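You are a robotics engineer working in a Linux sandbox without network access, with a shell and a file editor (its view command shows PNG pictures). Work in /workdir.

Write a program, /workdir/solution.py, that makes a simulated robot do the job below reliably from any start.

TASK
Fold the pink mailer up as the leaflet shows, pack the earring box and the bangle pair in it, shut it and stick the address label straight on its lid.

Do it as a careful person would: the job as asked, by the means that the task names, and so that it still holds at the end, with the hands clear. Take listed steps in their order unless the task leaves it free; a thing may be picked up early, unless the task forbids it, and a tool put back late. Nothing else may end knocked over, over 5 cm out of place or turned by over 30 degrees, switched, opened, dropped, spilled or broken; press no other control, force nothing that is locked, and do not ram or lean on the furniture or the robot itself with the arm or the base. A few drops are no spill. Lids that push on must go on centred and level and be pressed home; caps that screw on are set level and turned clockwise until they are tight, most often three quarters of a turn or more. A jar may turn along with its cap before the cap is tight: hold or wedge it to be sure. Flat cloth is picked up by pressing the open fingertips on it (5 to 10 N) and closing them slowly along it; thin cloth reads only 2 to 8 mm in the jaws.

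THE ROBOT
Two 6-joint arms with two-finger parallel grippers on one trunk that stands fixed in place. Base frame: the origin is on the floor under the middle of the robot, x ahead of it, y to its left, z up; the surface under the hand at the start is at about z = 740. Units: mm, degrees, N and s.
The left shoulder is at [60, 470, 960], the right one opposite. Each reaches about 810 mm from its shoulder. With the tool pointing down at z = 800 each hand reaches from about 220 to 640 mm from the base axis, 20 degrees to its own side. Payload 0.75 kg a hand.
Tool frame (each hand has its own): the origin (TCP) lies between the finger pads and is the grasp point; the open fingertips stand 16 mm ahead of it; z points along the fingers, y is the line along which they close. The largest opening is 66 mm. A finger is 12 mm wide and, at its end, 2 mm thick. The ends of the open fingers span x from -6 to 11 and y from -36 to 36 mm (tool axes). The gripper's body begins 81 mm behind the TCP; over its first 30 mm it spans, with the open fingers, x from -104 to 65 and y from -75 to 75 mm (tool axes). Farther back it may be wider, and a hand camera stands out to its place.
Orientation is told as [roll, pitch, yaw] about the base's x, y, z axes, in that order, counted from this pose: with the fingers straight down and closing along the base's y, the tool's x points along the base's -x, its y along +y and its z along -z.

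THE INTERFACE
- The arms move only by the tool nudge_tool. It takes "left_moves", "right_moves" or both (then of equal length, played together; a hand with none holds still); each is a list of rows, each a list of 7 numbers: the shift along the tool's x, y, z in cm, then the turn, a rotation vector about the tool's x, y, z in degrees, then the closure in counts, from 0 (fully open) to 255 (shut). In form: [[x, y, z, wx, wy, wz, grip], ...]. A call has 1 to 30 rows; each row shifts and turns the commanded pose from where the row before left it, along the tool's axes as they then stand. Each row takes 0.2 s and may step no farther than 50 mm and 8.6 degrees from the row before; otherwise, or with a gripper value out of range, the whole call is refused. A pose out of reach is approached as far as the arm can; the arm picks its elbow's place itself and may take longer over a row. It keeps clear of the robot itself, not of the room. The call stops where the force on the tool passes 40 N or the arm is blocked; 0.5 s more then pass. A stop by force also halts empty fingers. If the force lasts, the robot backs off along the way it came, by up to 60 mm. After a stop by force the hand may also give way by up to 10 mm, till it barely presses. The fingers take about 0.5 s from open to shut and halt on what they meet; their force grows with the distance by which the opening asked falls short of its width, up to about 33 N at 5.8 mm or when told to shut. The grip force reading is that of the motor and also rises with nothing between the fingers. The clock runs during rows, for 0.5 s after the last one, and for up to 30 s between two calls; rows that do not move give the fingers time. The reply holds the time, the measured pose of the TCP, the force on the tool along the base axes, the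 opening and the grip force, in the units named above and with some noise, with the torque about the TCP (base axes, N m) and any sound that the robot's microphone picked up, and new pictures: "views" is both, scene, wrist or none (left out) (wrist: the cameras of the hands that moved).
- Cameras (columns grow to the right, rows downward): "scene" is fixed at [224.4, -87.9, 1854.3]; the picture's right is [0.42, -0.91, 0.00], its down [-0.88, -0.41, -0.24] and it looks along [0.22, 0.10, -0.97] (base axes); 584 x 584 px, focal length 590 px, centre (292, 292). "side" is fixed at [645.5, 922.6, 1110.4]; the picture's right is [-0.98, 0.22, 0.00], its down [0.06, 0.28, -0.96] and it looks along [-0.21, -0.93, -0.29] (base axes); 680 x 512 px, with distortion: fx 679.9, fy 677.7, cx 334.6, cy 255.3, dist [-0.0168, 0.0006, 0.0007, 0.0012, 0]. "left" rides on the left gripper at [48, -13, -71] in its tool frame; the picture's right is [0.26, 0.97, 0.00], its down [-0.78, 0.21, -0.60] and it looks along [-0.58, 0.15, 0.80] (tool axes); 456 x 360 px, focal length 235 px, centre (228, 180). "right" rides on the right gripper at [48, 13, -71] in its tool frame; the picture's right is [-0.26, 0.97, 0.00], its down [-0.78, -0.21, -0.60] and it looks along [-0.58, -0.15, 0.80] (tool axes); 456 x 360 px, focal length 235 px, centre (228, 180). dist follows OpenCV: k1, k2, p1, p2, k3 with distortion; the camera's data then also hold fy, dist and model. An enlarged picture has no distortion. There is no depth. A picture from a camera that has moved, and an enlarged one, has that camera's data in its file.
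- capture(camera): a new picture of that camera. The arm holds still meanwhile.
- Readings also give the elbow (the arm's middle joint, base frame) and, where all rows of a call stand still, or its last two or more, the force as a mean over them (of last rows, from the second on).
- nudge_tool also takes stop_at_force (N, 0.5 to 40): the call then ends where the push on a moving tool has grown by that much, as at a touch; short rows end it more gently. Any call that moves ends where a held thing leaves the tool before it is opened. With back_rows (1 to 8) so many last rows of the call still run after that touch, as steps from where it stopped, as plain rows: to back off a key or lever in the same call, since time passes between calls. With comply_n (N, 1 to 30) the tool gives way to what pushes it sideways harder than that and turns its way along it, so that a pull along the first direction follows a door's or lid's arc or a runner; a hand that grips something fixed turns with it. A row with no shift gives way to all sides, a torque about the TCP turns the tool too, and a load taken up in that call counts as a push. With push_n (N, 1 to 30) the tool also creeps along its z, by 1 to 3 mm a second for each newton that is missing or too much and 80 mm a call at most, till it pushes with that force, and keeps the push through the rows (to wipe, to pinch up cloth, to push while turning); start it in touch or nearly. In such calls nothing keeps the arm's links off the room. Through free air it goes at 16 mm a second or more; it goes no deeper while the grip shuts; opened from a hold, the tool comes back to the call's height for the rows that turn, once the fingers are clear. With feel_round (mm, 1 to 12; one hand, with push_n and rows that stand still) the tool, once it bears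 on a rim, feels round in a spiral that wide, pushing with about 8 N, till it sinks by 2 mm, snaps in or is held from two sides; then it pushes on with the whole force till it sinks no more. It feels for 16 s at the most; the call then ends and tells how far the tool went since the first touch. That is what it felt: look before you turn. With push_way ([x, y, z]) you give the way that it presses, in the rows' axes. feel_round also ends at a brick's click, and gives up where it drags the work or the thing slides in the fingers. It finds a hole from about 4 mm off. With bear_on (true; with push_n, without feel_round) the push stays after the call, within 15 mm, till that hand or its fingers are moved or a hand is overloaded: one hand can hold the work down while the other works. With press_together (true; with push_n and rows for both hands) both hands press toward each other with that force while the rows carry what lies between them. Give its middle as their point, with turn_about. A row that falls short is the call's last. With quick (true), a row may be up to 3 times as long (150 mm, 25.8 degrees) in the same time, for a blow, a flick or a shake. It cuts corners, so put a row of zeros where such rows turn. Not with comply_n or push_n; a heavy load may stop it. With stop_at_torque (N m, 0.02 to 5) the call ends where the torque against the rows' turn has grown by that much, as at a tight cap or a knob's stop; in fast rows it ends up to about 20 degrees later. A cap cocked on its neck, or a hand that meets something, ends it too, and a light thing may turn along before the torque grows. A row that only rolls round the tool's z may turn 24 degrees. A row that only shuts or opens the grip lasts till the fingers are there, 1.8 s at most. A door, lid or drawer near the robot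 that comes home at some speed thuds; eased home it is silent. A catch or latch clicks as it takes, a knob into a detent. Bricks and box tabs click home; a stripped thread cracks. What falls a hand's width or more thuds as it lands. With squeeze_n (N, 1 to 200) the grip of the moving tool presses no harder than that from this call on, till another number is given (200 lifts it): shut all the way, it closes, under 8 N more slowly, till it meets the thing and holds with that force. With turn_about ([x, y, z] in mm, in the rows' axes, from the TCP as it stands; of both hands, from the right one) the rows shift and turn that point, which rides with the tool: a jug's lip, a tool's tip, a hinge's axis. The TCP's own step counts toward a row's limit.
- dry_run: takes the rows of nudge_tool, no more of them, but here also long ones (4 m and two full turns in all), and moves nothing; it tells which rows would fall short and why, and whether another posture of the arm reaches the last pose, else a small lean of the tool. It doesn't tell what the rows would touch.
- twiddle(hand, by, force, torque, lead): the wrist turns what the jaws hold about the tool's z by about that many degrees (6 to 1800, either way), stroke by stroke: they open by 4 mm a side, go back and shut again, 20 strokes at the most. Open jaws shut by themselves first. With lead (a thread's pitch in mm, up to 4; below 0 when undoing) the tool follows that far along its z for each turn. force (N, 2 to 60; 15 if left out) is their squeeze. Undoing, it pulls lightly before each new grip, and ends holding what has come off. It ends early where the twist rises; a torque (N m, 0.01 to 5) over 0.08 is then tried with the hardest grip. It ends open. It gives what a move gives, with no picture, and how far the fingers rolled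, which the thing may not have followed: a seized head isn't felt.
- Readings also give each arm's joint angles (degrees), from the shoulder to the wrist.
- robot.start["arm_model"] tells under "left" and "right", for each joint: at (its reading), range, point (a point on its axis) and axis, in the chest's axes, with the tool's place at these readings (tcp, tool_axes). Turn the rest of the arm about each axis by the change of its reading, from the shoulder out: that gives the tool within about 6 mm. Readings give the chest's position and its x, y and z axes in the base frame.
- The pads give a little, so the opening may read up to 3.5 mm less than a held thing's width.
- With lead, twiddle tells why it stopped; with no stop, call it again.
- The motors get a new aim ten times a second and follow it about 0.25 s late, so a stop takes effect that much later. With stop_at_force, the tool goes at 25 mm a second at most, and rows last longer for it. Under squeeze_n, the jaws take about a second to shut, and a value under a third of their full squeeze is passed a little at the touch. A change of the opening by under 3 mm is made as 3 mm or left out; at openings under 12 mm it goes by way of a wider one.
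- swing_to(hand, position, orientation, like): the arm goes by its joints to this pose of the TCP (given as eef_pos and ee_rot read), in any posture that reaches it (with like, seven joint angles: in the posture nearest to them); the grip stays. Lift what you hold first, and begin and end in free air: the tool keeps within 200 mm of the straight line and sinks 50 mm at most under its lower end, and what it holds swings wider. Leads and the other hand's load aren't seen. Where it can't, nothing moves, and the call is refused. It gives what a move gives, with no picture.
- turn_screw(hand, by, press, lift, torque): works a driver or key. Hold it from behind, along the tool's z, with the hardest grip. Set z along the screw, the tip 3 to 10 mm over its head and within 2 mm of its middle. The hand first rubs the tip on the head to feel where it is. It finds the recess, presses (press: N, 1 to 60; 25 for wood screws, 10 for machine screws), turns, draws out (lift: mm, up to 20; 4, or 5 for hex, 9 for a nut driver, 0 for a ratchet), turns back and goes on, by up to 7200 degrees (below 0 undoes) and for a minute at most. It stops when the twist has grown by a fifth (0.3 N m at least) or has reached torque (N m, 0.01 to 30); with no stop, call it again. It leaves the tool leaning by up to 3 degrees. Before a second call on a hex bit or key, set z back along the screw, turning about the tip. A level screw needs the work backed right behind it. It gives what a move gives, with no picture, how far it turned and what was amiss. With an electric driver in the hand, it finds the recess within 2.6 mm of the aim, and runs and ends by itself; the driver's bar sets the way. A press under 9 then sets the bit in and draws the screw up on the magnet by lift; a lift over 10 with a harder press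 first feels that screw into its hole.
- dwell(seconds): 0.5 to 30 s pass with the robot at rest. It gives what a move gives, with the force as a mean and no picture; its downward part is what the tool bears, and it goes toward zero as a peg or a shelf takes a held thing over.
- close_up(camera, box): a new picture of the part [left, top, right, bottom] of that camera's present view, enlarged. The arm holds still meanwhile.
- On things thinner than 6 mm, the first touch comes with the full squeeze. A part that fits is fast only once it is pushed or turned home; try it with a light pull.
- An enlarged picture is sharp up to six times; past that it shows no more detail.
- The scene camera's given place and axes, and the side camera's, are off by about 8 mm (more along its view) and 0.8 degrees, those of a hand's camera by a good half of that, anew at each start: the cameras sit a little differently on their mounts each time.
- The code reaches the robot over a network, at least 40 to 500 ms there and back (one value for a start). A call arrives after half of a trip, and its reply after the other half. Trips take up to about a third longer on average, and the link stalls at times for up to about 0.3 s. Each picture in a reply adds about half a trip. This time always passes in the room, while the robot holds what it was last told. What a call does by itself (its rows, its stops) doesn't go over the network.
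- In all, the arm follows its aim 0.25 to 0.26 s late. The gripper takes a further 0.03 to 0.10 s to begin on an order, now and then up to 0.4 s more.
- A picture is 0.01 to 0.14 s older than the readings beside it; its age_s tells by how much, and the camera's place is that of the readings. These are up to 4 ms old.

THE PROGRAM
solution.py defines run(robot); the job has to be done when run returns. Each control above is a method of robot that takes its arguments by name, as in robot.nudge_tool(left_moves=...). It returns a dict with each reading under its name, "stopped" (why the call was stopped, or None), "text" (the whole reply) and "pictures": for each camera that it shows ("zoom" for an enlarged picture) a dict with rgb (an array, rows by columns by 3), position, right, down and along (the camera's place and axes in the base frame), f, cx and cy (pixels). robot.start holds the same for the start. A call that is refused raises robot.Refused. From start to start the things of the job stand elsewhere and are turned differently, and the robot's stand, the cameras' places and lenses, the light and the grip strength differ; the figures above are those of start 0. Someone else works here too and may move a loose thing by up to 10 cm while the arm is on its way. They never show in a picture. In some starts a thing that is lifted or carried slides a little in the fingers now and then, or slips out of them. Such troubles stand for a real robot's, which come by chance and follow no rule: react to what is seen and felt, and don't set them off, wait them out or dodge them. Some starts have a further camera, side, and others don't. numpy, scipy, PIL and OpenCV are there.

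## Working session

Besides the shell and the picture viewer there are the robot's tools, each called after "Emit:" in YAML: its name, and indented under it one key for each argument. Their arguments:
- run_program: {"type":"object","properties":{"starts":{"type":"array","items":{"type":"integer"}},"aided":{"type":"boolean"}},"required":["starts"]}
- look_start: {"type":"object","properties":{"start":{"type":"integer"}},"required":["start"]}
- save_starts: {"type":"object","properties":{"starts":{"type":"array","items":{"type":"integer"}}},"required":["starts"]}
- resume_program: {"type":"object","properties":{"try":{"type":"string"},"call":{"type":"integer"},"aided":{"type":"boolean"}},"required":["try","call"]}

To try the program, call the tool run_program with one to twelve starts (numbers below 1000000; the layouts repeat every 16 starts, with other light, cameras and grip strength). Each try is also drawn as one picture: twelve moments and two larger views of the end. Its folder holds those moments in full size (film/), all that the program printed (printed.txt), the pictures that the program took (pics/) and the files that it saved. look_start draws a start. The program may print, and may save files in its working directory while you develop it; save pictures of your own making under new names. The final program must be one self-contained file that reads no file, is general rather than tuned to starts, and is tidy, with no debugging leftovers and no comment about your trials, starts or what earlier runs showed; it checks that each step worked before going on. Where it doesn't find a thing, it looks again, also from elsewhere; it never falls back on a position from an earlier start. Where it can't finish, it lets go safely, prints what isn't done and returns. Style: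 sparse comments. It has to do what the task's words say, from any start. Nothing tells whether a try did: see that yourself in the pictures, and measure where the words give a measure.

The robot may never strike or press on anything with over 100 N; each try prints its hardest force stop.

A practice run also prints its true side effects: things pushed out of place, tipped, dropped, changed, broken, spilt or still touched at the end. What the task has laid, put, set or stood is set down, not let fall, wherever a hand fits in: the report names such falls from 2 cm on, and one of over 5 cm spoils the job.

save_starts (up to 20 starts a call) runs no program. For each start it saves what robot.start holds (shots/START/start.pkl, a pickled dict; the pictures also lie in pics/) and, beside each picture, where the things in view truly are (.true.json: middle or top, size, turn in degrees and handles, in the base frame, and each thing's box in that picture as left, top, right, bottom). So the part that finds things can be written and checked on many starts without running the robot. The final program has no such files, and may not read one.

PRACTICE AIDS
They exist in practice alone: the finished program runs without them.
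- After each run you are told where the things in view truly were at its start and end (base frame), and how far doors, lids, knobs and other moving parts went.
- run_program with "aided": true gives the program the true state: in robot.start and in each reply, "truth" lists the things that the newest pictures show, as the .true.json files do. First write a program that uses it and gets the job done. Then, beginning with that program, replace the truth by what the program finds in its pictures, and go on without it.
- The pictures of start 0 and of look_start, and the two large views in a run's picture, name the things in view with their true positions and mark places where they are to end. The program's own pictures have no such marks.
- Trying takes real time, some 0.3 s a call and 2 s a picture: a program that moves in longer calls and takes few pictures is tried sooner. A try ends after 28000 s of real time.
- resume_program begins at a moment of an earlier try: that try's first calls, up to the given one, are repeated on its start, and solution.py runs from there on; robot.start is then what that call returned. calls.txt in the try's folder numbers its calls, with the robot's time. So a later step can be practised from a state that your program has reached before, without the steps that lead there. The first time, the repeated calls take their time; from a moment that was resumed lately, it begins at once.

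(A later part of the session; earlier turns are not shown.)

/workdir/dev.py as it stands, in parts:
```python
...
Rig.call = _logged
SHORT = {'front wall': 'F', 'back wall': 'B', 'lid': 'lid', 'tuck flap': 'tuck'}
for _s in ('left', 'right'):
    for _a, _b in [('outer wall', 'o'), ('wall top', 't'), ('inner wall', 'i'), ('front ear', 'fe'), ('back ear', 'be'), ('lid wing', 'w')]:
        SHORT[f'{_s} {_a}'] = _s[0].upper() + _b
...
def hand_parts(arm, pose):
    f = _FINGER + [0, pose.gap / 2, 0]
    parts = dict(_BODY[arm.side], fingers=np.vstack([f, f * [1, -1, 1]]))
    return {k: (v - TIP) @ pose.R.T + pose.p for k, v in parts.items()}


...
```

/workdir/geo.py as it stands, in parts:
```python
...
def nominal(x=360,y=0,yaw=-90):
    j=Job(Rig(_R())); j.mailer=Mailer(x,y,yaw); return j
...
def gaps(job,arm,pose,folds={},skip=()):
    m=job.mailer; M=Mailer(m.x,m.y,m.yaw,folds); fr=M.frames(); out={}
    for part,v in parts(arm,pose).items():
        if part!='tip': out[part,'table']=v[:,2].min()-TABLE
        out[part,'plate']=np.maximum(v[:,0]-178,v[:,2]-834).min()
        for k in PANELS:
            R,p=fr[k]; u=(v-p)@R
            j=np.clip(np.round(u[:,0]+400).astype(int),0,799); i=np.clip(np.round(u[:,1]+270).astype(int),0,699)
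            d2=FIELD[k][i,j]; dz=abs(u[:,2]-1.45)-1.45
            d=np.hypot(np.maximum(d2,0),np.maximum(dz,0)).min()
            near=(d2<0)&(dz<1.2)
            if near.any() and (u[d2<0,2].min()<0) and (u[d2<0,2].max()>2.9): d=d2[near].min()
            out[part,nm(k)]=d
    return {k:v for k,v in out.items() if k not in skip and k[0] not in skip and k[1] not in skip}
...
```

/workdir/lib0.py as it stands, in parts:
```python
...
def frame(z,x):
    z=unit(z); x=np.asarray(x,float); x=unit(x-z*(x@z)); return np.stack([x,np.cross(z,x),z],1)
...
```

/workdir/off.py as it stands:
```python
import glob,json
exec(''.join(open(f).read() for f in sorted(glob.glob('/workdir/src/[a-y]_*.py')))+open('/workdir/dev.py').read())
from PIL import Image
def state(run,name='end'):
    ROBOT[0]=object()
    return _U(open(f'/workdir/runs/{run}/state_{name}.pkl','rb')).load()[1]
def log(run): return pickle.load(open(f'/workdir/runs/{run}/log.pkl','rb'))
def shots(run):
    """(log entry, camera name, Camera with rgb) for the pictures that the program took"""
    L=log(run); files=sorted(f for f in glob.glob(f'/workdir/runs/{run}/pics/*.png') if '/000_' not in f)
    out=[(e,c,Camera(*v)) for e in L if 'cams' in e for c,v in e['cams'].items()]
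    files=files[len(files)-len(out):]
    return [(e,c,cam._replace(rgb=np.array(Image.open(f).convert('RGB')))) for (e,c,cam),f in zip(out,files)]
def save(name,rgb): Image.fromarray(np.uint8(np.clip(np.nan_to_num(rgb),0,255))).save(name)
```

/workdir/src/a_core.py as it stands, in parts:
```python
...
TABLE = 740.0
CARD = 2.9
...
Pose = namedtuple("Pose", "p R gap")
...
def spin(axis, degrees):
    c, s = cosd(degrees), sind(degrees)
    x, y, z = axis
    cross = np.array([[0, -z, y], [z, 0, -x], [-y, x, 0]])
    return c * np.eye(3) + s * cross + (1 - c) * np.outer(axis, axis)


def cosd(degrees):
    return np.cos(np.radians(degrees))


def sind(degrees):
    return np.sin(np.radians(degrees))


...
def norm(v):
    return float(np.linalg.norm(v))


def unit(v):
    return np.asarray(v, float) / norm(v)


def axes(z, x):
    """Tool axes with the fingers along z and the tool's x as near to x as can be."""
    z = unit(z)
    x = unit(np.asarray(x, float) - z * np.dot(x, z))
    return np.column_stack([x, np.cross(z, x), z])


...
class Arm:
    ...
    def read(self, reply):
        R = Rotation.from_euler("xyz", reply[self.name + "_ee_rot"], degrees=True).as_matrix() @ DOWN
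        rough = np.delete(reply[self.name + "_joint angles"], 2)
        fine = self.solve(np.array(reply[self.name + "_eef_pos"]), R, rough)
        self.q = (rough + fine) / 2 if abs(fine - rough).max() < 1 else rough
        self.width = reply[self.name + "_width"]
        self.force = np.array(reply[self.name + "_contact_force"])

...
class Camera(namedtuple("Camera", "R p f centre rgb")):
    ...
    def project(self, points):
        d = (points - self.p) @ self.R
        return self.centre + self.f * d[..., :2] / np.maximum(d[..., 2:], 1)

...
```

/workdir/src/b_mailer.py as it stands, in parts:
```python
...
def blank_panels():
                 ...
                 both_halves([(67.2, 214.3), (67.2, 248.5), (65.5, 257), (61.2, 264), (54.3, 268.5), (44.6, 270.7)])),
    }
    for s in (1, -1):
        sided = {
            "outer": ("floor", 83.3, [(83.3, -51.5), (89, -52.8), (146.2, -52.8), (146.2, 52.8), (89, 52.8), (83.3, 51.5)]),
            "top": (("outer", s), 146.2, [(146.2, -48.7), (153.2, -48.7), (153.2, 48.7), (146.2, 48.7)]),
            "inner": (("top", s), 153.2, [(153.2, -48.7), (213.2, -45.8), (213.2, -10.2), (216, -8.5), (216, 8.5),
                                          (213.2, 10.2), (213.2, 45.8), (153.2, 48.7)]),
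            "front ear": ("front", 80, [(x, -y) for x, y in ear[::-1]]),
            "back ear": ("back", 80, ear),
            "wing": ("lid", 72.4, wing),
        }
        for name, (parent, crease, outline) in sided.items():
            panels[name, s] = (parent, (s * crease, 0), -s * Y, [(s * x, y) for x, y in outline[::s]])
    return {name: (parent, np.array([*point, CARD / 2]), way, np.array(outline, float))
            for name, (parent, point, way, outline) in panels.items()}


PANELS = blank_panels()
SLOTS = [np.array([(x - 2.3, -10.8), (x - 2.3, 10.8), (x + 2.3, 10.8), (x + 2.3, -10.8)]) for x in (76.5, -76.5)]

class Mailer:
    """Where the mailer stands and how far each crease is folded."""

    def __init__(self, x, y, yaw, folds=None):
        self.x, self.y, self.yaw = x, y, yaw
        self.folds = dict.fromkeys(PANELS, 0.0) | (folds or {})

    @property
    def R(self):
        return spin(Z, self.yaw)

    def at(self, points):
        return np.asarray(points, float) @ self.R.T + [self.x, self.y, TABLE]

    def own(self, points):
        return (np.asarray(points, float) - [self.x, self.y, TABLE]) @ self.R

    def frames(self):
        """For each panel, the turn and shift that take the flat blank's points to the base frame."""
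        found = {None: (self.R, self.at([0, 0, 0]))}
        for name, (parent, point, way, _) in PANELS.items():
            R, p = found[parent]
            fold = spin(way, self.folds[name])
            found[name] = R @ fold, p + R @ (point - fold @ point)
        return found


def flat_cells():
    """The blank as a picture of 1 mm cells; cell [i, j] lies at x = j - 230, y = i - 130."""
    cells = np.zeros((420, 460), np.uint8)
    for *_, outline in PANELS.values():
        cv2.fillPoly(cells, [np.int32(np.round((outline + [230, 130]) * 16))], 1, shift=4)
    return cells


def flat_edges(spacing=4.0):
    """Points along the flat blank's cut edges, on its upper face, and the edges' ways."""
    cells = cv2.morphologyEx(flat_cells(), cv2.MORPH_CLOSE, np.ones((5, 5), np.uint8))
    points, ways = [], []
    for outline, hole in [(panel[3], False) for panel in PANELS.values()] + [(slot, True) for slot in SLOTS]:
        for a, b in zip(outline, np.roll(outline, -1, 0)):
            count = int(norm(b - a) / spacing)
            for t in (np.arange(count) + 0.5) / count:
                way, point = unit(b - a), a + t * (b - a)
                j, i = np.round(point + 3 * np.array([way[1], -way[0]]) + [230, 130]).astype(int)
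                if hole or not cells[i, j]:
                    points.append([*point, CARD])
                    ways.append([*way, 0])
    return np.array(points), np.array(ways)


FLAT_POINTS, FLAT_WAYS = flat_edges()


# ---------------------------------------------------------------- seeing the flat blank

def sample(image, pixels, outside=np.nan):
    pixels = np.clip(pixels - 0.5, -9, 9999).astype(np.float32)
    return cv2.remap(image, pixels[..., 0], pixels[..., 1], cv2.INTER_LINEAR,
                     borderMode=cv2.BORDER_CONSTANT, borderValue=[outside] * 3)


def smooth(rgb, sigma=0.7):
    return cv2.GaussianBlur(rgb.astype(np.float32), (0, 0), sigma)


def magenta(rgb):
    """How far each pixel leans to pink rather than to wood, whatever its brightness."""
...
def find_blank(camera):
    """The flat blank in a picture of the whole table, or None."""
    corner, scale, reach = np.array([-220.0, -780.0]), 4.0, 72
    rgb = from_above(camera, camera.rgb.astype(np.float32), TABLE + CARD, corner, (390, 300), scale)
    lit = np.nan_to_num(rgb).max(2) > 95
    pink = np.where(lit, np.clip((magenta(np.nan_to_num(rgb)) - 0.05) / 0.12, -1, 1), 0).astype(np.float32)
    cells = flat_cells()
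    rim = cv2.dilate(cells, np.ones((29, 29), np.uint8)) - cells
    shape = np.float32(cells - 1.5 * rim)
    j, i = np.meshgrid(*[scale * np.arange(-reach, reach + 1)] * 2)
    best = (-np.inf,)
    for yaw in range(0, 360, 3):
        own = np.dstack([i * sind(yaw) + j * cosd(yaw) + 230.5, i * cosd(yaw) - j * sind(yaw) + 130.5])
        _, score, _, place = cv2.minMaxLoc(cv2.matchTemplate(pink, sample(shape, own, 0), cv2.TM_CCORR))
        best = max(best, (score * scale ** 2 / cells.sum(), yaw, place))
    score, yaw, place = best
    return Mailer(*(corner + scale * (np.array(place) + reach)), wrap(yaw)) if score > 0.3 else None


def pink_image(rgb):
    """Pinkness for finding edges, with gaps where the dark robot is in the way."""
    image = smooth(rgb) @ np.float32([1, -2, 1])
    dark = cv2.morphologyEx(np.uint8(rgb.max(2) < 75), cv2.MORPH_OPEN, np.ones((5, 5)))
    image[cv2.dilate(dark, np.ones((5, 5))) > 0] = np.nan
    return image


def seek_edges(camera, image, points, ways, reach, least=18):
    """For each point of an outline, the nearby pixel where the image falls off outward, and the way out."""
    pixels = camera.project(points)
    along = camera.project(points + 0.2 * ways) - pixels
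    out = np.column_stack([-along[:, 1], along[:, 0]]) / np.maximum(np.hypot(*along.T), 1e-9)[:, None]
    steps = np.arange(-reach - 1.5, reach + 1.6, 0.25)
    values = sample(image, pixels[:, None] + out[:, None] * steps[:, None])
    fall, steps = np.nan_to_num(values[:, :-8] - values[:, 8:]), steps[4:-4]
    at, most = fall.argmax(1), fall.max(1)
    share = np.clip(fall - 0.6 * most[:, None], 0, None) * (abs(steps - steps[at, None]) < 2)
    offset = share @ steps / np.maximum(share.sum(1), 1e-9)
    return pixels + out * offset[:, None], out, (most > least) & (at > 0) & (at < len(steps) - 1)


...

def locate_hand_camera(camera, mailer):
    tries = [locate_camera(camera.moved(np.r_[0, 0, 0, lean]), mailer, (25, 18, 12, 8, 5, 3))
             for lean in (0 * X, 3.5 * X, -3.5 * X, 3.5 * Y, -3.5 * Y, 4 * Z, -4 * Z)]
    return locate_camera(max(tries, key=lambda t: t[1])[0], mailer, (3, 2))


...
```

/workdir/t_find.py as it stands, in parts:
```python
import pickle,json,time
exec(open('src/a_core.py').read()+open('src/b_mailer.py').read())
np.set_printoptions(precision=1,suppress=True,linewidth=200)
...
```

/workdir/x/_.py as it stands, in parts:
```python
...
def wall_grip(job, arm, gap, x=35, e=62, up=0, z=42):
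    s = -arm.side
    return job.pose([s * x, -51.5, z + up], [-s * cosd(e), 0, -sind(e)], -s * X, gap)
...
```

View /workdir/a.png

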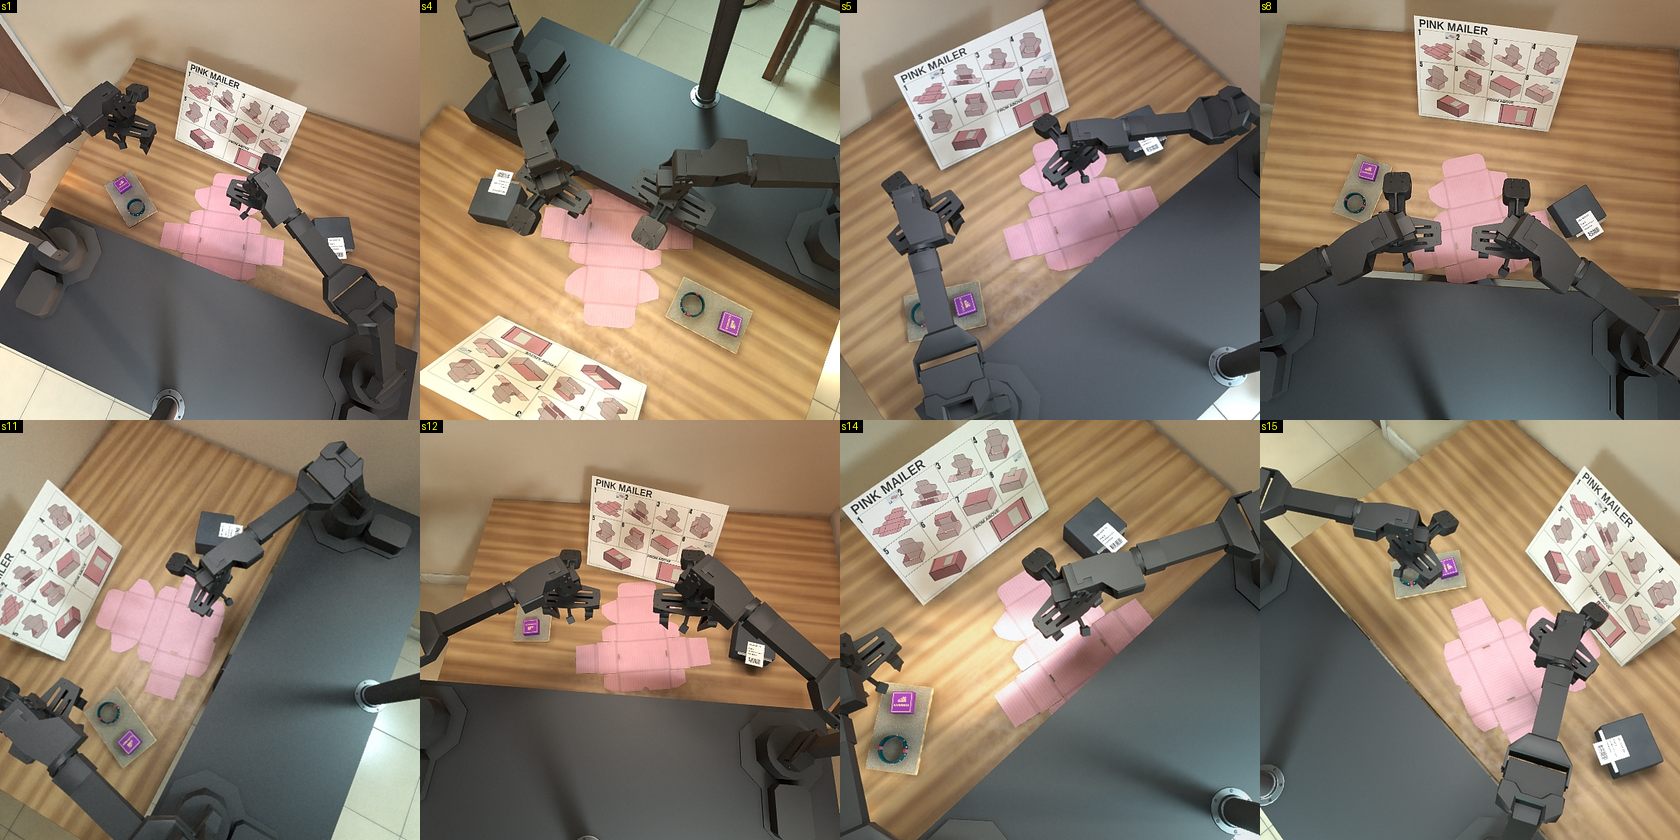

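```bash
cd /workdir; cp -r src old/src_v1; python3 - <<'E'
s=open('src/b_mailer.py').read()
a=s.index('class Mailer:'); b=s.index('# ---------------------------------------------------------------- seeing the flat blank')
s=s[:a]+'''def flat_cells():
    """The blank in cells of 1 mm that hold their panel's number from 1; cell [i, j] is at x = j - 230, y = i - 130."""
    cells = np.zeros((420, 460), np.uint8)
    for number, (*_, outline) in enumerate(PANELS.values(), 1):
        cv2.fillPoly(cells, [np.int32(np.round((outline + [230, 130]) * 16))], number, shift=4)
    return cells


def panel_edges(spacing=4.0):
    """Points along the panels' outlines on the flat blank, the edges' ways, their panels and which edges are cut."""
    edges = []
    for number, (name, (parent, _, _, outline)) in enumerate(PANELS.items()):
        joined = [np.float32(panel[3]) for other, panel in PANELS.items() if other == parent or panel[0] == name]
        for ring in [outline] + (SLOTS if name == "floor" else []):
            for a, b in zip(ring, np.roll(ring, -1, 0)):
                count = int(norm(b - a) / spacing)
                for t in (np.arange(count) + 0.5) / count:
                    point = a + t * (b - a)
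                    cut = all(cv2.pointPolygonTest(other, tuple(point), True) < -0.3 for other in joined)
                    edges.append(([*point, CARD / 2], [*unit(b - a), 0], number, cut))
    return map(np.array, zip(*edges))


CELLS = flat_cells()
EDGE_POINTS, EDGE_WAYS, EDGE_PANELS, EDGE_CUT = panel_edges()


class Mailer:
    """Where the mailer stands and how far each crease is folded."""

    def __init__(self, x, y, yaw, folds=None):
        self.x, self.y, self.yaw = x, y, yaw
        self.folds = dict.fromkeys(PANELS, 0.0) | (folds or {})
        self.R = spin(Z, yaw)

    def at(self, points):
        return np.asarray(points, float) @ self.R.T + [self.x, self.y, TABLE]

    def own(self, points):
        return (np.asarray(points, float) - [self.x, self.y, TABLE]) @ self.R

    def folded(self, folds):
        return Mailer(self.x, self.y, self.yaw, self.folds | folds)

    def moved(self, by, creases=()):
        """Shifted and turned by the first three numbers, and with these creases folded on by the others."""
        folds = {name: self.folds[name] + more for name, more in zip(creases, by[3:])}
        return Mailer(self.x + by[0], self.y + by[1], self.yaw + by[2], self.folds | folds)

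    def frames(self):
        """For each panel, the turn and shift that take the flat blank's points to the base frame."""
        found = {None: (self.R, self.at([0, 0, 0]))}
        for name, (parent, point, way, _) in PANELS.items():
            R, p = found[parent]
            fold = spin(way, self.folds[name])
            found[name] = R @ fold, p + R @ (point - fold @ point)
        return [np.array(part) for part in zip(*(found[name] for name in PANELS))]

    def edges(self, eye):
        """The outlines of the faces that are turned to the eye, counter-clockwise as it sees them."""
        R, p = (part[EDGE_PANELS] for part in self.frames())
        points = np.einsum("nij,nj->ni", R, EDGE_POINTS) + p
        face = np.sign(((eye - points) * R[:, :, 2]).sum(1))[:, None]
        return points + face * CARD / 2 * R[:, :, 2], face * np.einsum("nij,nj->ni", R, EDGE_WAYS)

    def depth(self, eye, points):
        """The share of the way from the eye to each point at which card is first met."""
        R, p = self.frames()
        start = np.einsum("kji,kj->ki", R, eye - p)[:, None]
        way = (points - eye) @ R
        share = (CARD / 2 - start[..., 2]) / way[..., 2]
        cell = np.clip(np.round(start + share[..., None] * way)[..., :2] + [230, 130], 0, [459, 419]).astype(int)
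        met = CELLS[cell[..., 1], cell[..., 0]] == np.arange(1, len(PANELS) + 1)[:, None]
        return np.where(met & (share > 0), share, np.inf).min(0)

    def showing(self, eye):
        """Which edge points the eye sees with a cut edge or the room beyond them."""
        points, ways = self.edges(eye)
        gaze = points - eye
        out = np.cross(gaze, ways)
        out /= np.linalg.norm(out, axis=1)[:, None]
        near = 1 - 4 / np.linalg.norm(gaze, axis=1)
        inside, outside = self.depth(eye, points - 0.7 * out), self.depth(eye, points + 2.5 * out)
        normal = self.frames()[0][EDGE_PANELS, :, 2]
        rim = EDGE_CUT & (abs((normal * out).sum(1)) > 0.4) & ((normal * out).sum(1) * (normal * gaze).sum(1) > 0)
        return (inside > near) & np.isfinite(inside) & (outside > near) & (rim | np.isinf(outside))


'''+s[b:]
s=s.replace("seeing the flat blank","seeing the mailer")
s=s.replace('''    cells = flat_cells()
    rim =''','''    cells = np.uint8(CELLS > 0)
    rim =''')
a=s.index('def seek_edges'); b=s.index('def locate_hand_camera')
s=s[:a]+'''def edge_falls(camera, image, points, ways, reach):
    """Each edge point's pixel and way out, steps along that way, and how much the image falls off at each."""
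    pixels = camera.project(points)
    along = camera.project(points + 0.2 * ways) - pixels
    out = np.column_stack([-along[:, 1], along[:, 0]]) / np.maximum(np.hypot(*along.T), 1e-9)[:, None]
    steps = np.arange(-reach - 1.5, reach + 1.6, 0.25)
    values = sample(image, pixels[:, None] + out[:, None] * steps[:, None])
    return pixels, out, steps[4:-4], values[:, :-8] - values[:, 8:]


def seek_edges(camera, image, points, ways, reach, least=16):
    """For each point of an outline, the nearby pixel where the image falls off outward, and the way out."""
    pixels, out, steps, fall = edge_falls(camera, image, points, ways, reach)
    fall = np.nan_to_num(fall)
    at, most = fall.argmax(1), fall.max(1)
    share = np.clip(fall - 0.6 * most[:, None], 0, None) * (abs(steps - steps[at, None]) < 2)
    offset = share @ steps / np.maximum(share.sum(1), 1e-9)
    return pixels + out * offset[:, None], out, (most > least) & (at > 0) & (at < len(steps) - 1)


def fit_edges(view, image, shown, doubt, reaches):
    """The numbers x for which view(x), a camera with edge points and ways, fits the image, and which points fit."""
    x = np.zeros(len(doubt))
    for reach in reaches:
        camera, points, ways = view(x)
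        chosen = np.flatnonzero(shown(x))
        targets, out, ok = seek_edges(camera, image, points[chosen], ways[chosen], reach)

        def misses(x):
            camera, points, _ = view(x)
            return np.r_[((camera.project(points[chosen]) - targets) * out).sum(1)[ok], 0.3 * x / doubt]

        miss = misses(x)
        slope = np.column_stack([(misses(x + 0.01 * way) - miss) / 0.01 for way in np.eye(len(x))])
        fit = least_squares(lambda step: miss + slope @ step, 0 * x, lambda _: slope.copy(), loss="cauchy",
                            f_scale=max(0.4, reach / 6), x_scale=doubt)
        x = x + fit.x
    return x, chosen[ok][abs(fit.fun[:-len(x)]) < reach / 3]


def locate_camera(camera, mailer, reaches, doubt=(30, 6)):
    """The camera's pose that fits the mailer's outline, and how many of its points fit."""
    edges, shown = mailer.edges(camera.p), mailer.showing(camera.p)
    x, fitting = fit_edges(lambda x: (camera.moved(x), *edges), pink_image(camera.rgb), lambda _: shown,
                           np.repeat(doubt, 3), reaches)
    return camera.moved(x), len(fitting)


def locate_mailer(camera, mailer, creases=(), reach=8.0):
    """The mailer's place and these creases' folds as the picture shows them, and which edge points fit."""
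    scale = camera.f / norm(camera.p - mailer.at([0, 0, 0]))
    x, fitting = fit_edges(lambda x: (camera, *mailer.moved(x, creases).edges(camera.p)), pink_image(camera.rgb),
                           lambda x: mailer.moved(x, creases).showing(camera.p),
                           np.r_[10, 10, 4, [10] * len(creases)], np.maximum(scale * np.geomspace(reach, 1.8, 5), 2))
    return mailer.moved(x, creases), fitting


def likeness(camera, image, mailer):
    """How well the picture bears out the mailer's edges."""
    shown = mailer.showing(camera.p)
    points, ways = mailer.edges(camera.p)
    fall = edge_falls(camera, image, points[shown], ways[shown], 1.0)[3].max(1)
    return np.nansum(np.clip(fall / 25, 0, 1) - 0.4)


def likeliest(camera, mailers):
    image = pink_image(camera.rgb)
    return max(mailers, key=lambda mailer: likeness(camera, image, mailer))


'''+s[b:]
open('src/b_mailer.py','w').write(s)
E
cat >> off.py <<'E'
KEY={'front wall':'front','back wall':'back','lid':'lid','tuck flap':'tuck'}
for _n,_s in (('left',-1),('right',1)):
    for _a,_b in [('outer wall','outer'),('wall top','top'),('inner wall','inner'),('front ear','front ear'),('back ear','back ear'),('lid wing','wing')]: KEY[f'{_n} {_a}']=(_b,_s)
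def true_folds(e): return {KEY[t['name'][12:]]:t['now'] for t in e['reply'].get('truth') or [] if t['name'][12:] in KEY and 'now' in t}
def true_thing(e,name): return next((t for t in e['reply'].get('truth') or [] if t['name']==name),None)
def nm(k): return {'front':'F','back':'B'}.get(k,k) if isinstance(k,str) else ('R' if k[1]>0 else 'L')+''.join(w[0] for w in k[0].split())
def draw(cam,m,fit=(),k=1):
    im=cv2.resize(cam.rgb,None,fx=k,fy=k); sh=m.showing(cam.p); px=cam.project(m.edges(cam.p)[0])*k
    for i in np.flatnonzero(sh): cv2.circle(im,tuple(np.int32((px[i]-.5)*8)),10,(0,255,0) if i in fit else (0,0,255),-1,cv2.LINE_AA,3)
    return im
def tile(ims,cols,size=None,name='a.png'):
    if size: ims=[cv2.resize(i,None,fx=size/max(i.shape),fy=size/max(i.shape),interpolation=cv2.INTER_AREA) for i in ims]
    h=max(i.shape[0] for i in ims); w=max(i.shape[1] for i in ims); W=np.zeros((h*((len(ims)-1)//cols+1),w*cols,3),np.uint8)
    for n,i in enumerate(ims): W[h*(n//cols):h*(n//cols)+i.shape[0],w*(n%cols):w*(n%cols)+i.shape[1]]=i
    save(name,W)
E
cat > t1.py <<'E'
from off import *
import time
ims=[]
F0={'back':80,'front':80,('back ear',1):74,('front ear',1):75,('back ear',-1):-9,('front ear',-1):-11}
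for run in ('028_start3','029_start3','027_start3','031_start3'):
    m0=state(run).mailer; F=dict(F0)
    for e,c,cam in shots(run):
        tf=true_folds(e); F.update(tf)
        if c!='zoom' or e['args']['camera']!='scene': continue
        if run=='027_start3' and e['n']<180: continue
        m=Mailer(m0.x+3,m0.y-3,m0.yaw+1,{k:v+5*(abs(v)>20) for k,v in F.items()})
        t=time.time(); free=[k for k in F if abs(F[k])>20]; f,fit=locate_mailer(cam,m,free); t=time.time()-t
        T=true_thing(e,'pink mailer')
        print(run,e['n'],len(fit),f.showing(cam.p).sum(),'%.2f'%t,f.own(T['centre'])[:2],'%.1f'%(f.yaw-T['yaw']),' '.join(f'{nm(k)}={f.folds[k]:.0f}/{F[k]:.0f}' for k in free))
        ims.append(draw(cam,f,fit))
tile([ims[i] for i in (1,2,5,8,9,10,-2,-1)],4,480)
E
python3 t1.py
```

```text
028_start3 182 106 380 0.08 [-4.9  6.3] -0.7 B=78/80 F=84/78 Rbe=80/74 Rfe=94/89 Ri=54/49
028_start3 185 70 374 0.07 [0.  7.1] -0.1 B=85/80 F=84/78 Rbe=67/74 Rfe=73/75 Ri=49/49
029_start3 162 104 377 0.08 [-0.2  7.2] 0.5 B=77/76 F=90/90 Rbe=75/74 Rfe=76/75 Ri=22/22
029_start3 165 44 331 0.07 [-1.2 -7. ] -0.2 B=93/76 F=79/90 Rbe=73/74 Rfe=77/75 Ri=49/48
029_start3 167 40 389 0.07 [-0.1 -4.7] 0.0 B=88/76 F=79/88 Rbe=73/74 Rfe=78/77 Ri=42/37 Ro=30/25
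029_start3 169 56 403 0.08 [ 0.1 -6.2] 0.6 B=91/76 F=98/89 Rbe=73/74 Rfe=86/84 Ri=76/26 Ro=5/43
029_start3 171 40 333 0.07 [ 1.4 -8.2] -0.2 B=91/75 F=79/90 Rbe=75/77 Rfe=88/86 Ro=58/56
029_start3 173 27 368 0.07 [ 1.2 -7.6] -0.4 B=87/74 F=81/90 Rbe=81/82 Rfe=89/88 Ro=55/70
029_start3 175 101 341 0.09 [0.  6.9] 0.1 B=74/74 F=78/90 Rbe=75/82 Rfe=86/83 Ri=26/25 Ro=31/31
029_start3 204 48 398 0.08 [-15.4  -6.6] 0.1 B=75/69 F=169/90 Rbe=136/131 Rfe=91/86 Ri=-9/58 Ro=105/50
027_start3 180 101 393 0.09 [-1.1  6.1] 0.8 B=83/82 F=187/79 Rbe=79/74 Rfe=80/75 Lbe=92/92 Lfe=131/88 Lw=81/69
027_start3 182 212 381 0.08 [-0.2  6.8] 0.4 B=83/82 F=85/79 Rbe=75/74 Rfe=74/75 Lbe=93/92 Lfe=89/88 Lw=80/69
031_start3 198 44 377 0.10 [-0.2  7.9] 0.2 B=79/73 F=91/90 Rbe=88/90 Rfe=10/86 Ri=77/72 Ro=171/90
```

View /workdir/a.png

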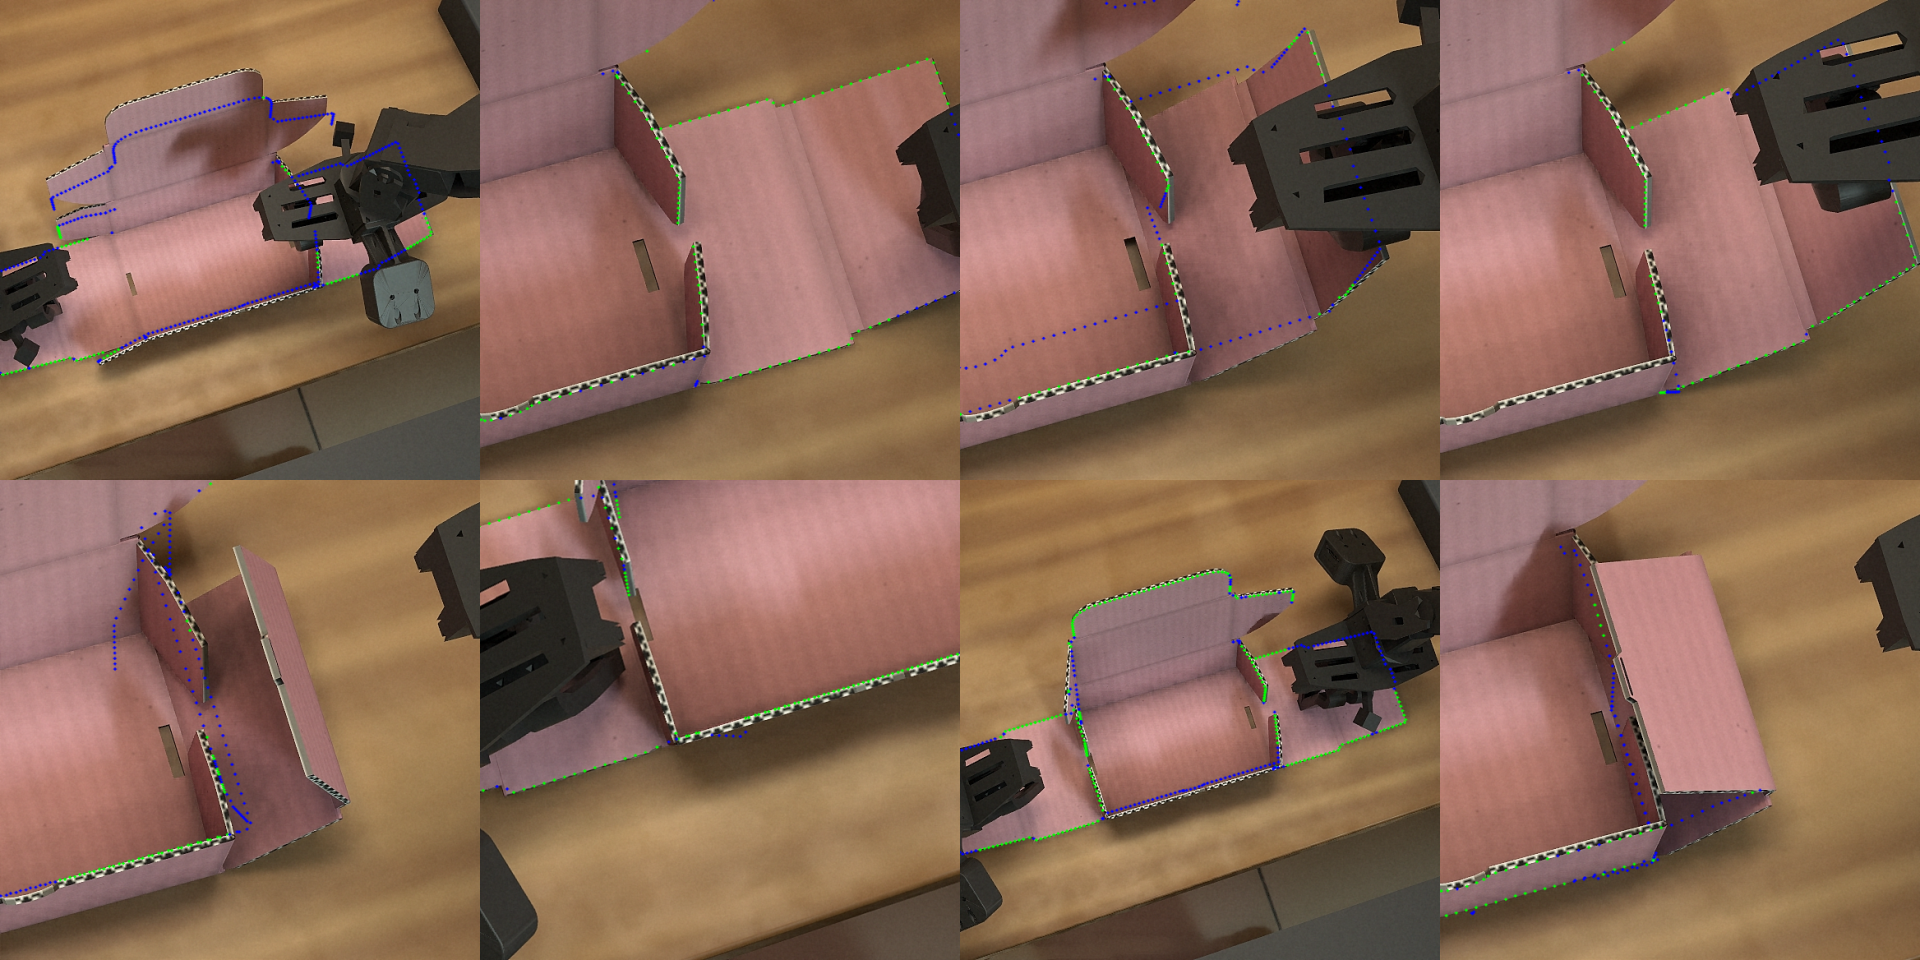

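```bash
cd /workdir; python3 - <<'E'
s=open('src/b_mailer.py').read()
a=s.index('    def edges(self, eye):'); b=s.index('    def depth(self')
s=s[:a]+'''    def edges(self, eye):
        """Edge points and ways with the pink on their left as the eye sees them: of the near faces, then the far."""
        R, p = (part[EDGE_PANELS] for part in self.frames())
        points = np.einsum("nij,nj->ni", R, EDGE_POINTS) + p
        face = np.sign(((eye - points) * R[:, :, 2]).sum(1))[:, None]
        ways, half = face * np.einsum("nij,nj->ni", R, EDGE_WAYS), face * CARD / 2 * R[:, :, 2]
        return np.vstack([points + half, points - half]), np.vstack([ways, -ways])

'''+s[b:]
a=s.index('    def showing(self'); b=s.index('# ---------------------------------------------------------------- seeing the mailer')
s=s[:a]+'''    def showing(self, eye):
        """At which edge points the eye sees pink give way to the room or to the pale cut of the card."""
        (near, far), (ways, _) = (np.split(part, 2) for part in self.edges(eye))
        out = np.cross(ways, eye - near)
        out /= np.linalg.norm(out, axis=1)[:, None]
        cut = EDGE_CUT & (((far - near) * out).sum(1) > 1.2)
        clear = 1 - 6 / np.linalg.norm(near - eye, axis=1)
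        over, before, beyond = (self.depth(eye, at) for at in ((near + far) / 2 + 0.7 * out, near - out, far + 2 * out))
        return np.r_[np.isfinite(before) & (cut | np.isinf(beyond)), np.isfinite(beyond) & cut] & np.tile(over > clear, 2)


def hanging_on(creases):
    """Which edge points move with these creases."""
    moving = set(creases)
    for name, (parent, *_) in PANELS.items():
        if parent in moving:
            moving.add(name)
    return np.tile(np.array([name in moving for name in PANELS])[EDGE_PANELS], 2)


'''+s[b:]
s=s.replace("[ok], 0.3 * x / doubt]","[ok], x / doubt]")
s=s.replace('''        fit = least_squares(lambda step: miss + slope @ step, 0 * x, lambda _: slope.copy(), loss="cauchy",
                            f_scale=max(0.4, reach / 6), x_scale=doubt)
        x = x + fit.x
''','''        fit = least_squares(lambda new: miss + slope @ (new - x), x, lambda _: slope.copy(), (-2 * doubt, 2 * doubt),
                            loss="cauchy", f_scale=max(0.4, reach / 6), x_scale=doubt)
        x = fit.x
''')
a=s.index('def locate_mailer'); b=s.index('def locate_hand_camera')
s=s[:a]+'''def likeness(camera, image, mailer, chosen):
    """How well the picture bears out these of the mailer's edge points."""
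    shown = chosen & mailer.showing(camera.p)
    if not shown.any():
        return 0.0
    points, ways = mailer.edges(camera.p)
    fall = edge_falls(camera, image, points[shown], ways[shown], 1.0)[3].max(1)
    return np.nansum(np.clip(fall / 25, 0, 1) - 0.4)


def locate_mailer(camera, mailer, spans=None, reach=12.0):
    """The mailer's place, and the folds of some creases within their spans; also which edge points fit."""
    spans = spans or {}
    creases = [name for name in PANELS if name in spans]
    image, eye = pink_image(camera.rgb), camera.p
    scale = camera.f / norm(eye - mailer.at([0, 0, 0]))

    def refined(start, free, chosen, reach):
        x, fitting = fit_edges(lambda x: (camera, *start.moved(x, free).edges(eye)), image,
                               lambda x: chosen & start.moved(x, free).showing(eye),
                               np.r_[reach, reach, reach / 2, [2] * len(free)],
                               np.maximum(scale * np.geomspace(reach, 1.8, 2 + int(reach / 4)), 2))
        return start.moved(x, free), fitting

    mailer, fitting = refined(mailer, [], ~hanging_on(creases), reach)
    for k, name in enumerate(creases):
        chosen = hanging_on([name]) & ~hanging_on(creases[k + 1:])
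        expected = mailer.folds[name]
        step = 0.7 if name in ("back", "lid") else 1.5
        mailer = max((mailer.folded({name: fold}) for fold in np.arange(*spans[name], step)),
                     key=lambda m: likeness(camera, image, m, chosen) - 0.03 * abs(m.folds[name] - expected))
    return refined(mailer, creases, True, 2.5) if creases else (mailer, fitting)


'''+s[b:]
open('src/b_mailer.py','w').write(s)
s=open('t1.py').read()
s=s.replace("locate_mailer(cam,m,free)","locate_mailer(cam,m,{k:(F[k]-25,F[k]+25) for k in free})")
open('t1.py','w').write(s)
E
python3 t1.py
```

```text
028_start3 182 134 389 1.06 [-1.6  6.2] -0.6 B=78/80 F=78/78 Rbe=73/74 Rfe=94/89 Ri=49/49
028_start3 185 209 391 1.09 [0.1 7.1] -0.1 B=78/80 F=78/78 Rbe=76/74 Rfe=77/75 Ri=49/49
029_start3 162 43 429 1.10 [-2.9 -3.4] -4.9 B=73/76 F=77/90 Rbe=78/74 Rfe=80/75 Ri=40/22
029_start3 165 9 454 1.17 [-27.8 -10.5] -6.6 B=53/76 F=73/90 Rbe=54/74 Rfe=68/75 Ri=30/48
029_start3 167 64 431 1.36 [-0.1  0.7] 0.5 B=83/76 F=73/88 Rbe=74/74 Rfe=82/77 Ri=25/37 Ro=34/25
029_start3 169 50 443 1.37 [ 2.2 -6.2] 0.1 B=86/76 F=67/89 Rbe=72/74 Rfe=86/84 Ri=25/26 Ro=44/43
029_start3 171 55 476 1.16 [ 2.5 -5.2] 1.0 B=84/75 F=80/90 Rbe=72/77 Rfe=87/86 Ro=40/56
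029_start3 173 38 465 1.16 [  1.4 -10. ] 0.2 B=53/74 F=75/90 Rbe=88/82 Rfe=90/88 Ro=91/70
029_start3 175 52 479 1.35 [-0.3 -4.9] -0.2 B=83/74 F=79/90 Rbe=72/82 Rfe=86/83 Ri=19/25 Ro=35/31
029_start3 204 75 403 1.31 [-1.2 -8.4] 0.2 B=82/69 F=77/90 Rbe=114/131 Rfe=90/86 Ri=49/58 Ro=48/50
027_start3 180 126 534 1.43 [-5.   6.1] 0.8 B=91/82 F=79/79 Rbe=79/74 Rfe=80/75 Lbe=87/92 Lfe=82/88 Lw=77/69
027_start3 182 332 525 1.50 [-0.3  6.7] 0.5 B=83/82 F=79/79 Rbe=75/74 Rfe=76/75 Lbe=93/92 Lfe=89/88 Lw=70/69
031_start3 198 67 382 1.28 [-0.8 -6.5] -0.0 B=59/73 F=78/90 Rbe=87/90 Rfe=92/86 Ri=78/72 Ro=91/90
```

View /workdir/a.png

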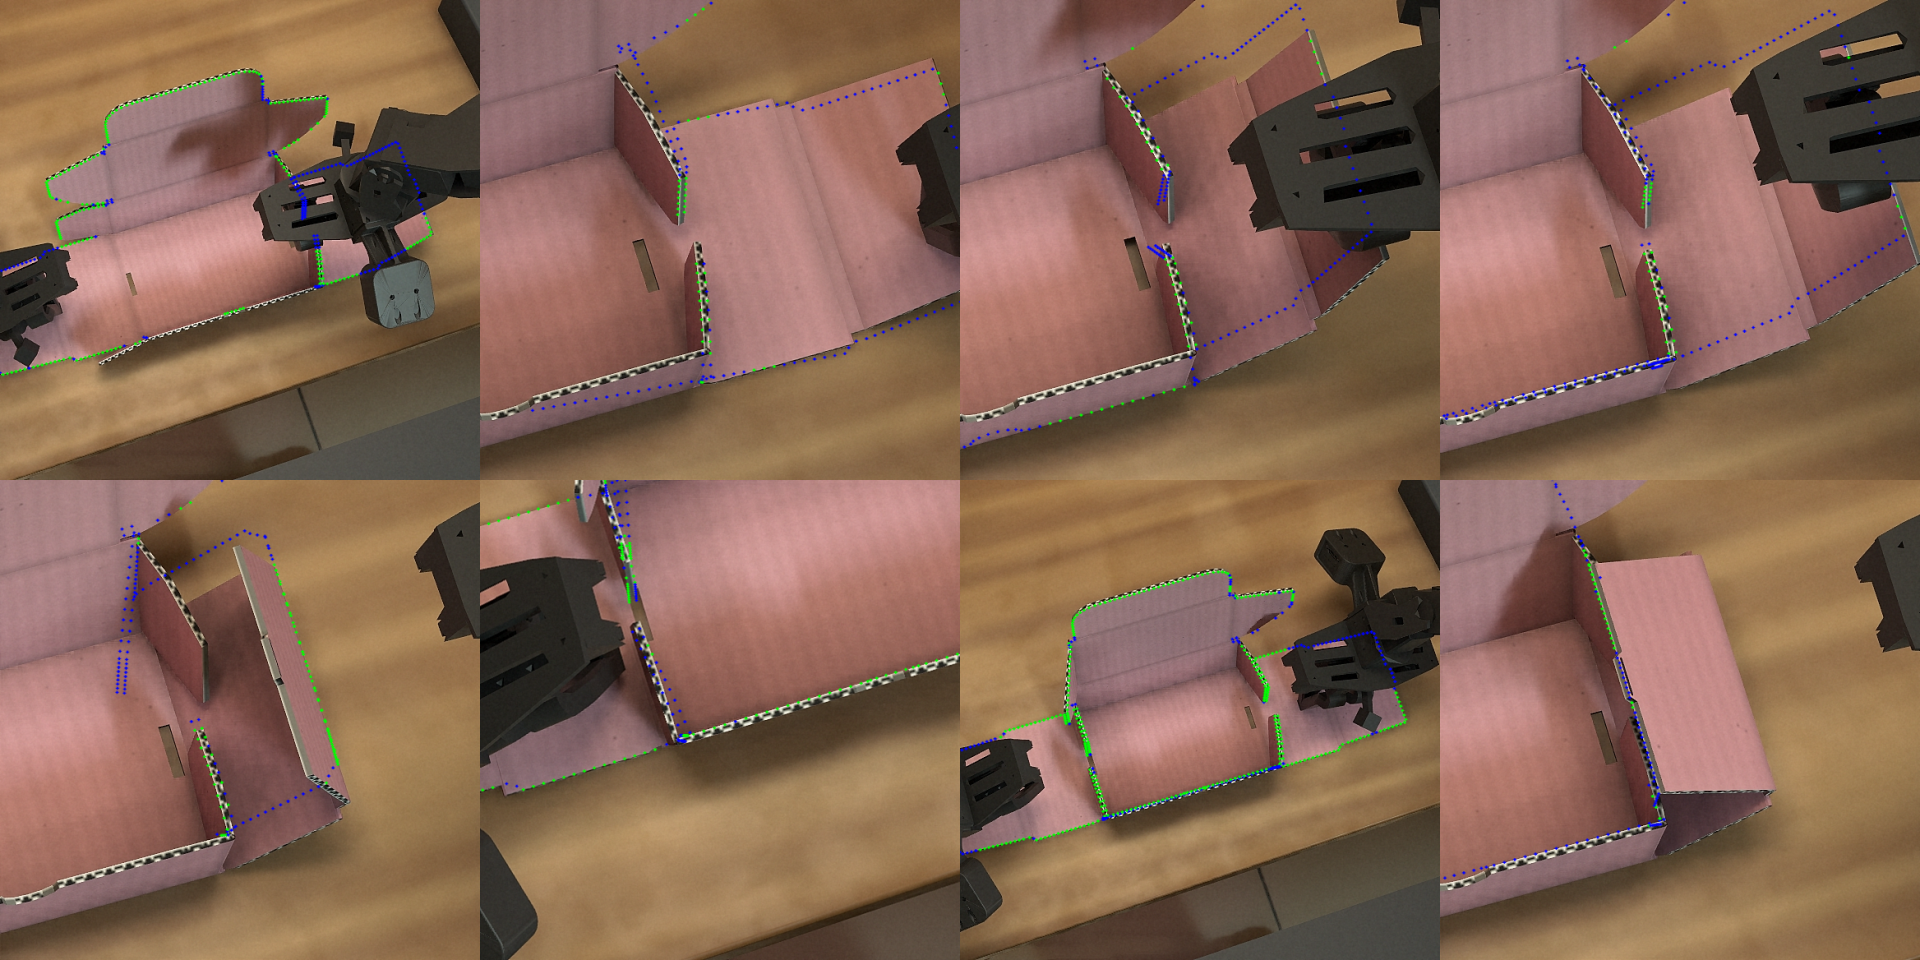

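```bash
cd /workdir; sed -i '/^def nm(k)/d' geo.py; python3 - <<'E'
s=open('src/b_mailer.py').read()
s=s.replace('''number, shift=4)
    return cells
''','''number, shift=4)
    return cv2.fillPoly(cells, [np.int32(slot + [230.5, 130.5]) for slot in SLOTS], 0)
''')
open('src/b_mailer.py','w').write(s)
s=open('geo.py').read()
s=s.replace("fr=M.frames()","fr=dict(zip(PANELS,zip(*M.frames())))")
open('geo.py','w').write(s)
E
cat > t1.py <<'E'
from geo import *
import sys
from scipy.spatial import cKDTree
end=int(sys.argv[1]); s=-1
job=nominal(360,0); L,R=job.left,job.right
hold=cKDTree(np.vstack(list(hand_parts(R,wall_grip(job,R,3)).values())))
def orient(e,az,roll):
    z=np.array([-s*cosd(e)*cosd(az),cosd(e)*sind(az),-sind(e)]); return axes(z,-Y)@spin(Z,s*roll)
def push(beta,Ro,r=36,z=14,off=0):
    u=np.array([s*cosd(beta),-end*sind(beta),0]); n=np.array([s*sind(beta),end*cosd(beta),0])
    return Pose(job.mailer.at(np.array([80*s,51.5*end,z])+r*u+(off+1.45+5*abs(n@Ro[:,0])+2.4*abs(n@Ro[:,1]))*n),job.mailer.R@Ro,0)
me=('back ear' if end>0 else 'front ear',s); other=('front ear' if end>0 else 'back ear',s)
res={}
for b in (-12,40,90,125,155):
  for e in (40,47,55,63,72):
    for az in (-30,-15,0,15,30):
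      for roll in range(-150,181,30):
        P=push(b,orient(e,az,roll),off=10*(b<0)); pts=job.mailer.own(np.vstack(list(hand_parts(L,P).values())))
        far=pts[abs(pts[:,0])>240]
        if len(far) and far[:,2].min()<42: continue
        if pts[:,2].min()<6: continue
        g=gaps(job,L,P,{'front':90,'back':88,me:b,other:-10,('back ear',-s):-9,('front ear',-s):-9})
        mine=min(v for k,v in g.items() if k[1]==nm(me)); g={k:v-(8 if k[1]=='plate' else -3 if k[0] in('tip','fing') else 0) for k,v in g.items() if k[1]!=nm(me) and not(k[0]=='tip')}
        g['hand','hand']=hold.query(job.mailer.at(pts))[0].min()-10
        g2=gaps(job,L,P,{'front':90,'back':88,me:b,other:90}); o=min(v for k,v in g2.items() if k[1]==nm(other))
        k=min(g,key=g.get); res[b,e,az,roll]=(g[k],k,mine,o)
pickle.dump(res,open(f'/tmp/ear{end}.pkl','wb'))
E
(python3 t1.py 1 & python3 t1.py -1; wait); cat > t2.py <<'E'
import pickle
for end in (1,-1):
    r=pickle.load(open(f'/tmp/ear{end}.pkl','rb')); print('END',end)
    for b in (-12,40,90,125,155):
        best={}
        for (bb,e,az,roll),(c,k,mine,o) in r.items():
            if bb==b:
                sc=min(c,14)+min(0,mine+(2 if b>120 or b<0 else 30))*(1)
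                if roll not in best or sc>best[roll][0]: best[roll]=(sc,e,az,c,mine,o)
        print(b,' | '.join(f'{ro}: e{v[1]} a{v[2]} c{v[3]:.0f} m{v[4]:.0f} o{v[5]:.0f}' for ro,v in sorted(best.items()) if v[0]>3))
E
python3 t2.py
```

```text
END 1
-12 -150: e47 a-30 c10 m3 o81 | -120: e40 a-30 c14 m3 o80 | -90: e40 a-30 c19 m7 o80 | -60: e40 a-30 c15 m6 o82 | -30: e47 a-30 c10 m5 o81 | 0: e47 a-30 c18 m9 o81 | 60: e63 a-30 c6 m0 o78 | 150: e47 a-30 c9 m2 o81 | 180: e47 a-30 c12 m4 o81
40 -150: e47 a30 c11 m-12 o34 | -120: e40 a30 c13 m-12 o38 | -90: e47 a15 c17 m-12 o38 | -60: e40 a30 c15 m-13 o38 | -30: e55 a15 c9 m-10 o41 | 0: e47 a30 c15 m-10 o38 | 30: e47 a30 c12 m-6 o41 | 150: e55 a15 c18 m-10 o41 | 180: e47 a30 c17 m-10 o34
90 -150: e40 a30 c12 m0 o6 | -120: e40 a30 c13 m0 o6 | -90: e40 a15 c12 m0 o9 | -60: e40 a30 c14 m0 o9 | -30: e40 a0 c8 m0 o14 | 0: e47 a15 c15 m0 o9 | 30: e40 a30 c11 m0 o11 | 120: e55 a30 c11 m0 o5 | 150: e47 a30 c12 m0 o7 | 180: e47 a15 c19 m0 o6
125 -150: e47 a30 c4 m0 o-18 | -120: e40 a30 c4 m0 o-16 | -30: e40 a0 c4 m0 o5 | 0: e47 a15 c7 m0 o3 | 30: e40 a30 c4 m0 o-5 | 120: e47 a30 c5 m0 o-11 | 150: e40 a0 c5 m0 o2 | 180: e47 a15 c16 m0 o-6
155 180: e40 a30 c9 m0 o-14
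END -1
-12 -150: e55 a-15 c20 m-10 o67 | -120: e47 a0 c13 m0 o80 | -90: e72 a15 c16 m0 o68 | -60: e47 a0 c18 m-8 o72 | -30: e55 a15 c17 m0 o80 | 0: e47 a15 c19 m0 o80 | 30: e55 a15 c13 m-5 o77 | 60: e63 a0 c17 m-7 o76 | 90: e72 a15 c16 m0 o71 | 120: e63 a0 c14 m-9 o69 | 150: e55 a-30 c24 m-11 o49 | 180: e72 a-15 c5 m0 o66
40 -150: e55 a0 c19 m0 o44 | -120: e40 a30 c15 m0 o44 | -90: e40 a-30 c14 m-14 o35 | -60: e40 a30 c17 m0 o44 | -30: e47 a30 c18 m0 o44 | 0: e47 a-15 c19 m-11 o40 | 30: e47 a30 c19 m0 o44 | 60: e55 a30 c20 m0 o44 | 90: e63 a15 c23 m0 o43 | 120: e63 a-15 c23 m0 o42 | 150: e47 a-30 c18 m-7 o42 | 180: e47 a-15 c19 m0 o43
90 -150: e47 a15 c19 m0 o15 | -120: e40 a15 c14 m0 o17 | -90: e40 a30 c14 m0 o18 | -60: e40 a15 c16 m0 o15 | -30: e40 a30 c15 m0 o15 | 0: e40 a0 c16 m0 o12 | 30: e47 a15 c15 m0 o15 | 60: e55 a30 c20 m0 o18 | 90: e55 a30 c15 m0 o18 | 120: e55 a0 c17 m0 o14 | 150: e47 a0 c14 m0 o15 | 180: e40 a0 c16 m0 o14
125 -150: e40 a15 c8 m0 o13 | -120: e40 a15 c4 m0 o14 | -60: e40 a15 c10 m0 o9 | 0: e40 a15 c10 m0 o12 | 30: e47 a15 c15 m0 o7 | 60: e47 a15 c8 m0 o12 | 120: e47 a0 c12 m0 o5 | 150: e47 a0 c9 m0 o10 | 180: e40 a0 c11 m0 o12
155 30: e40 a0 c4 m0 o3 | 180: e40 a-15 c5 m0 o9
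```

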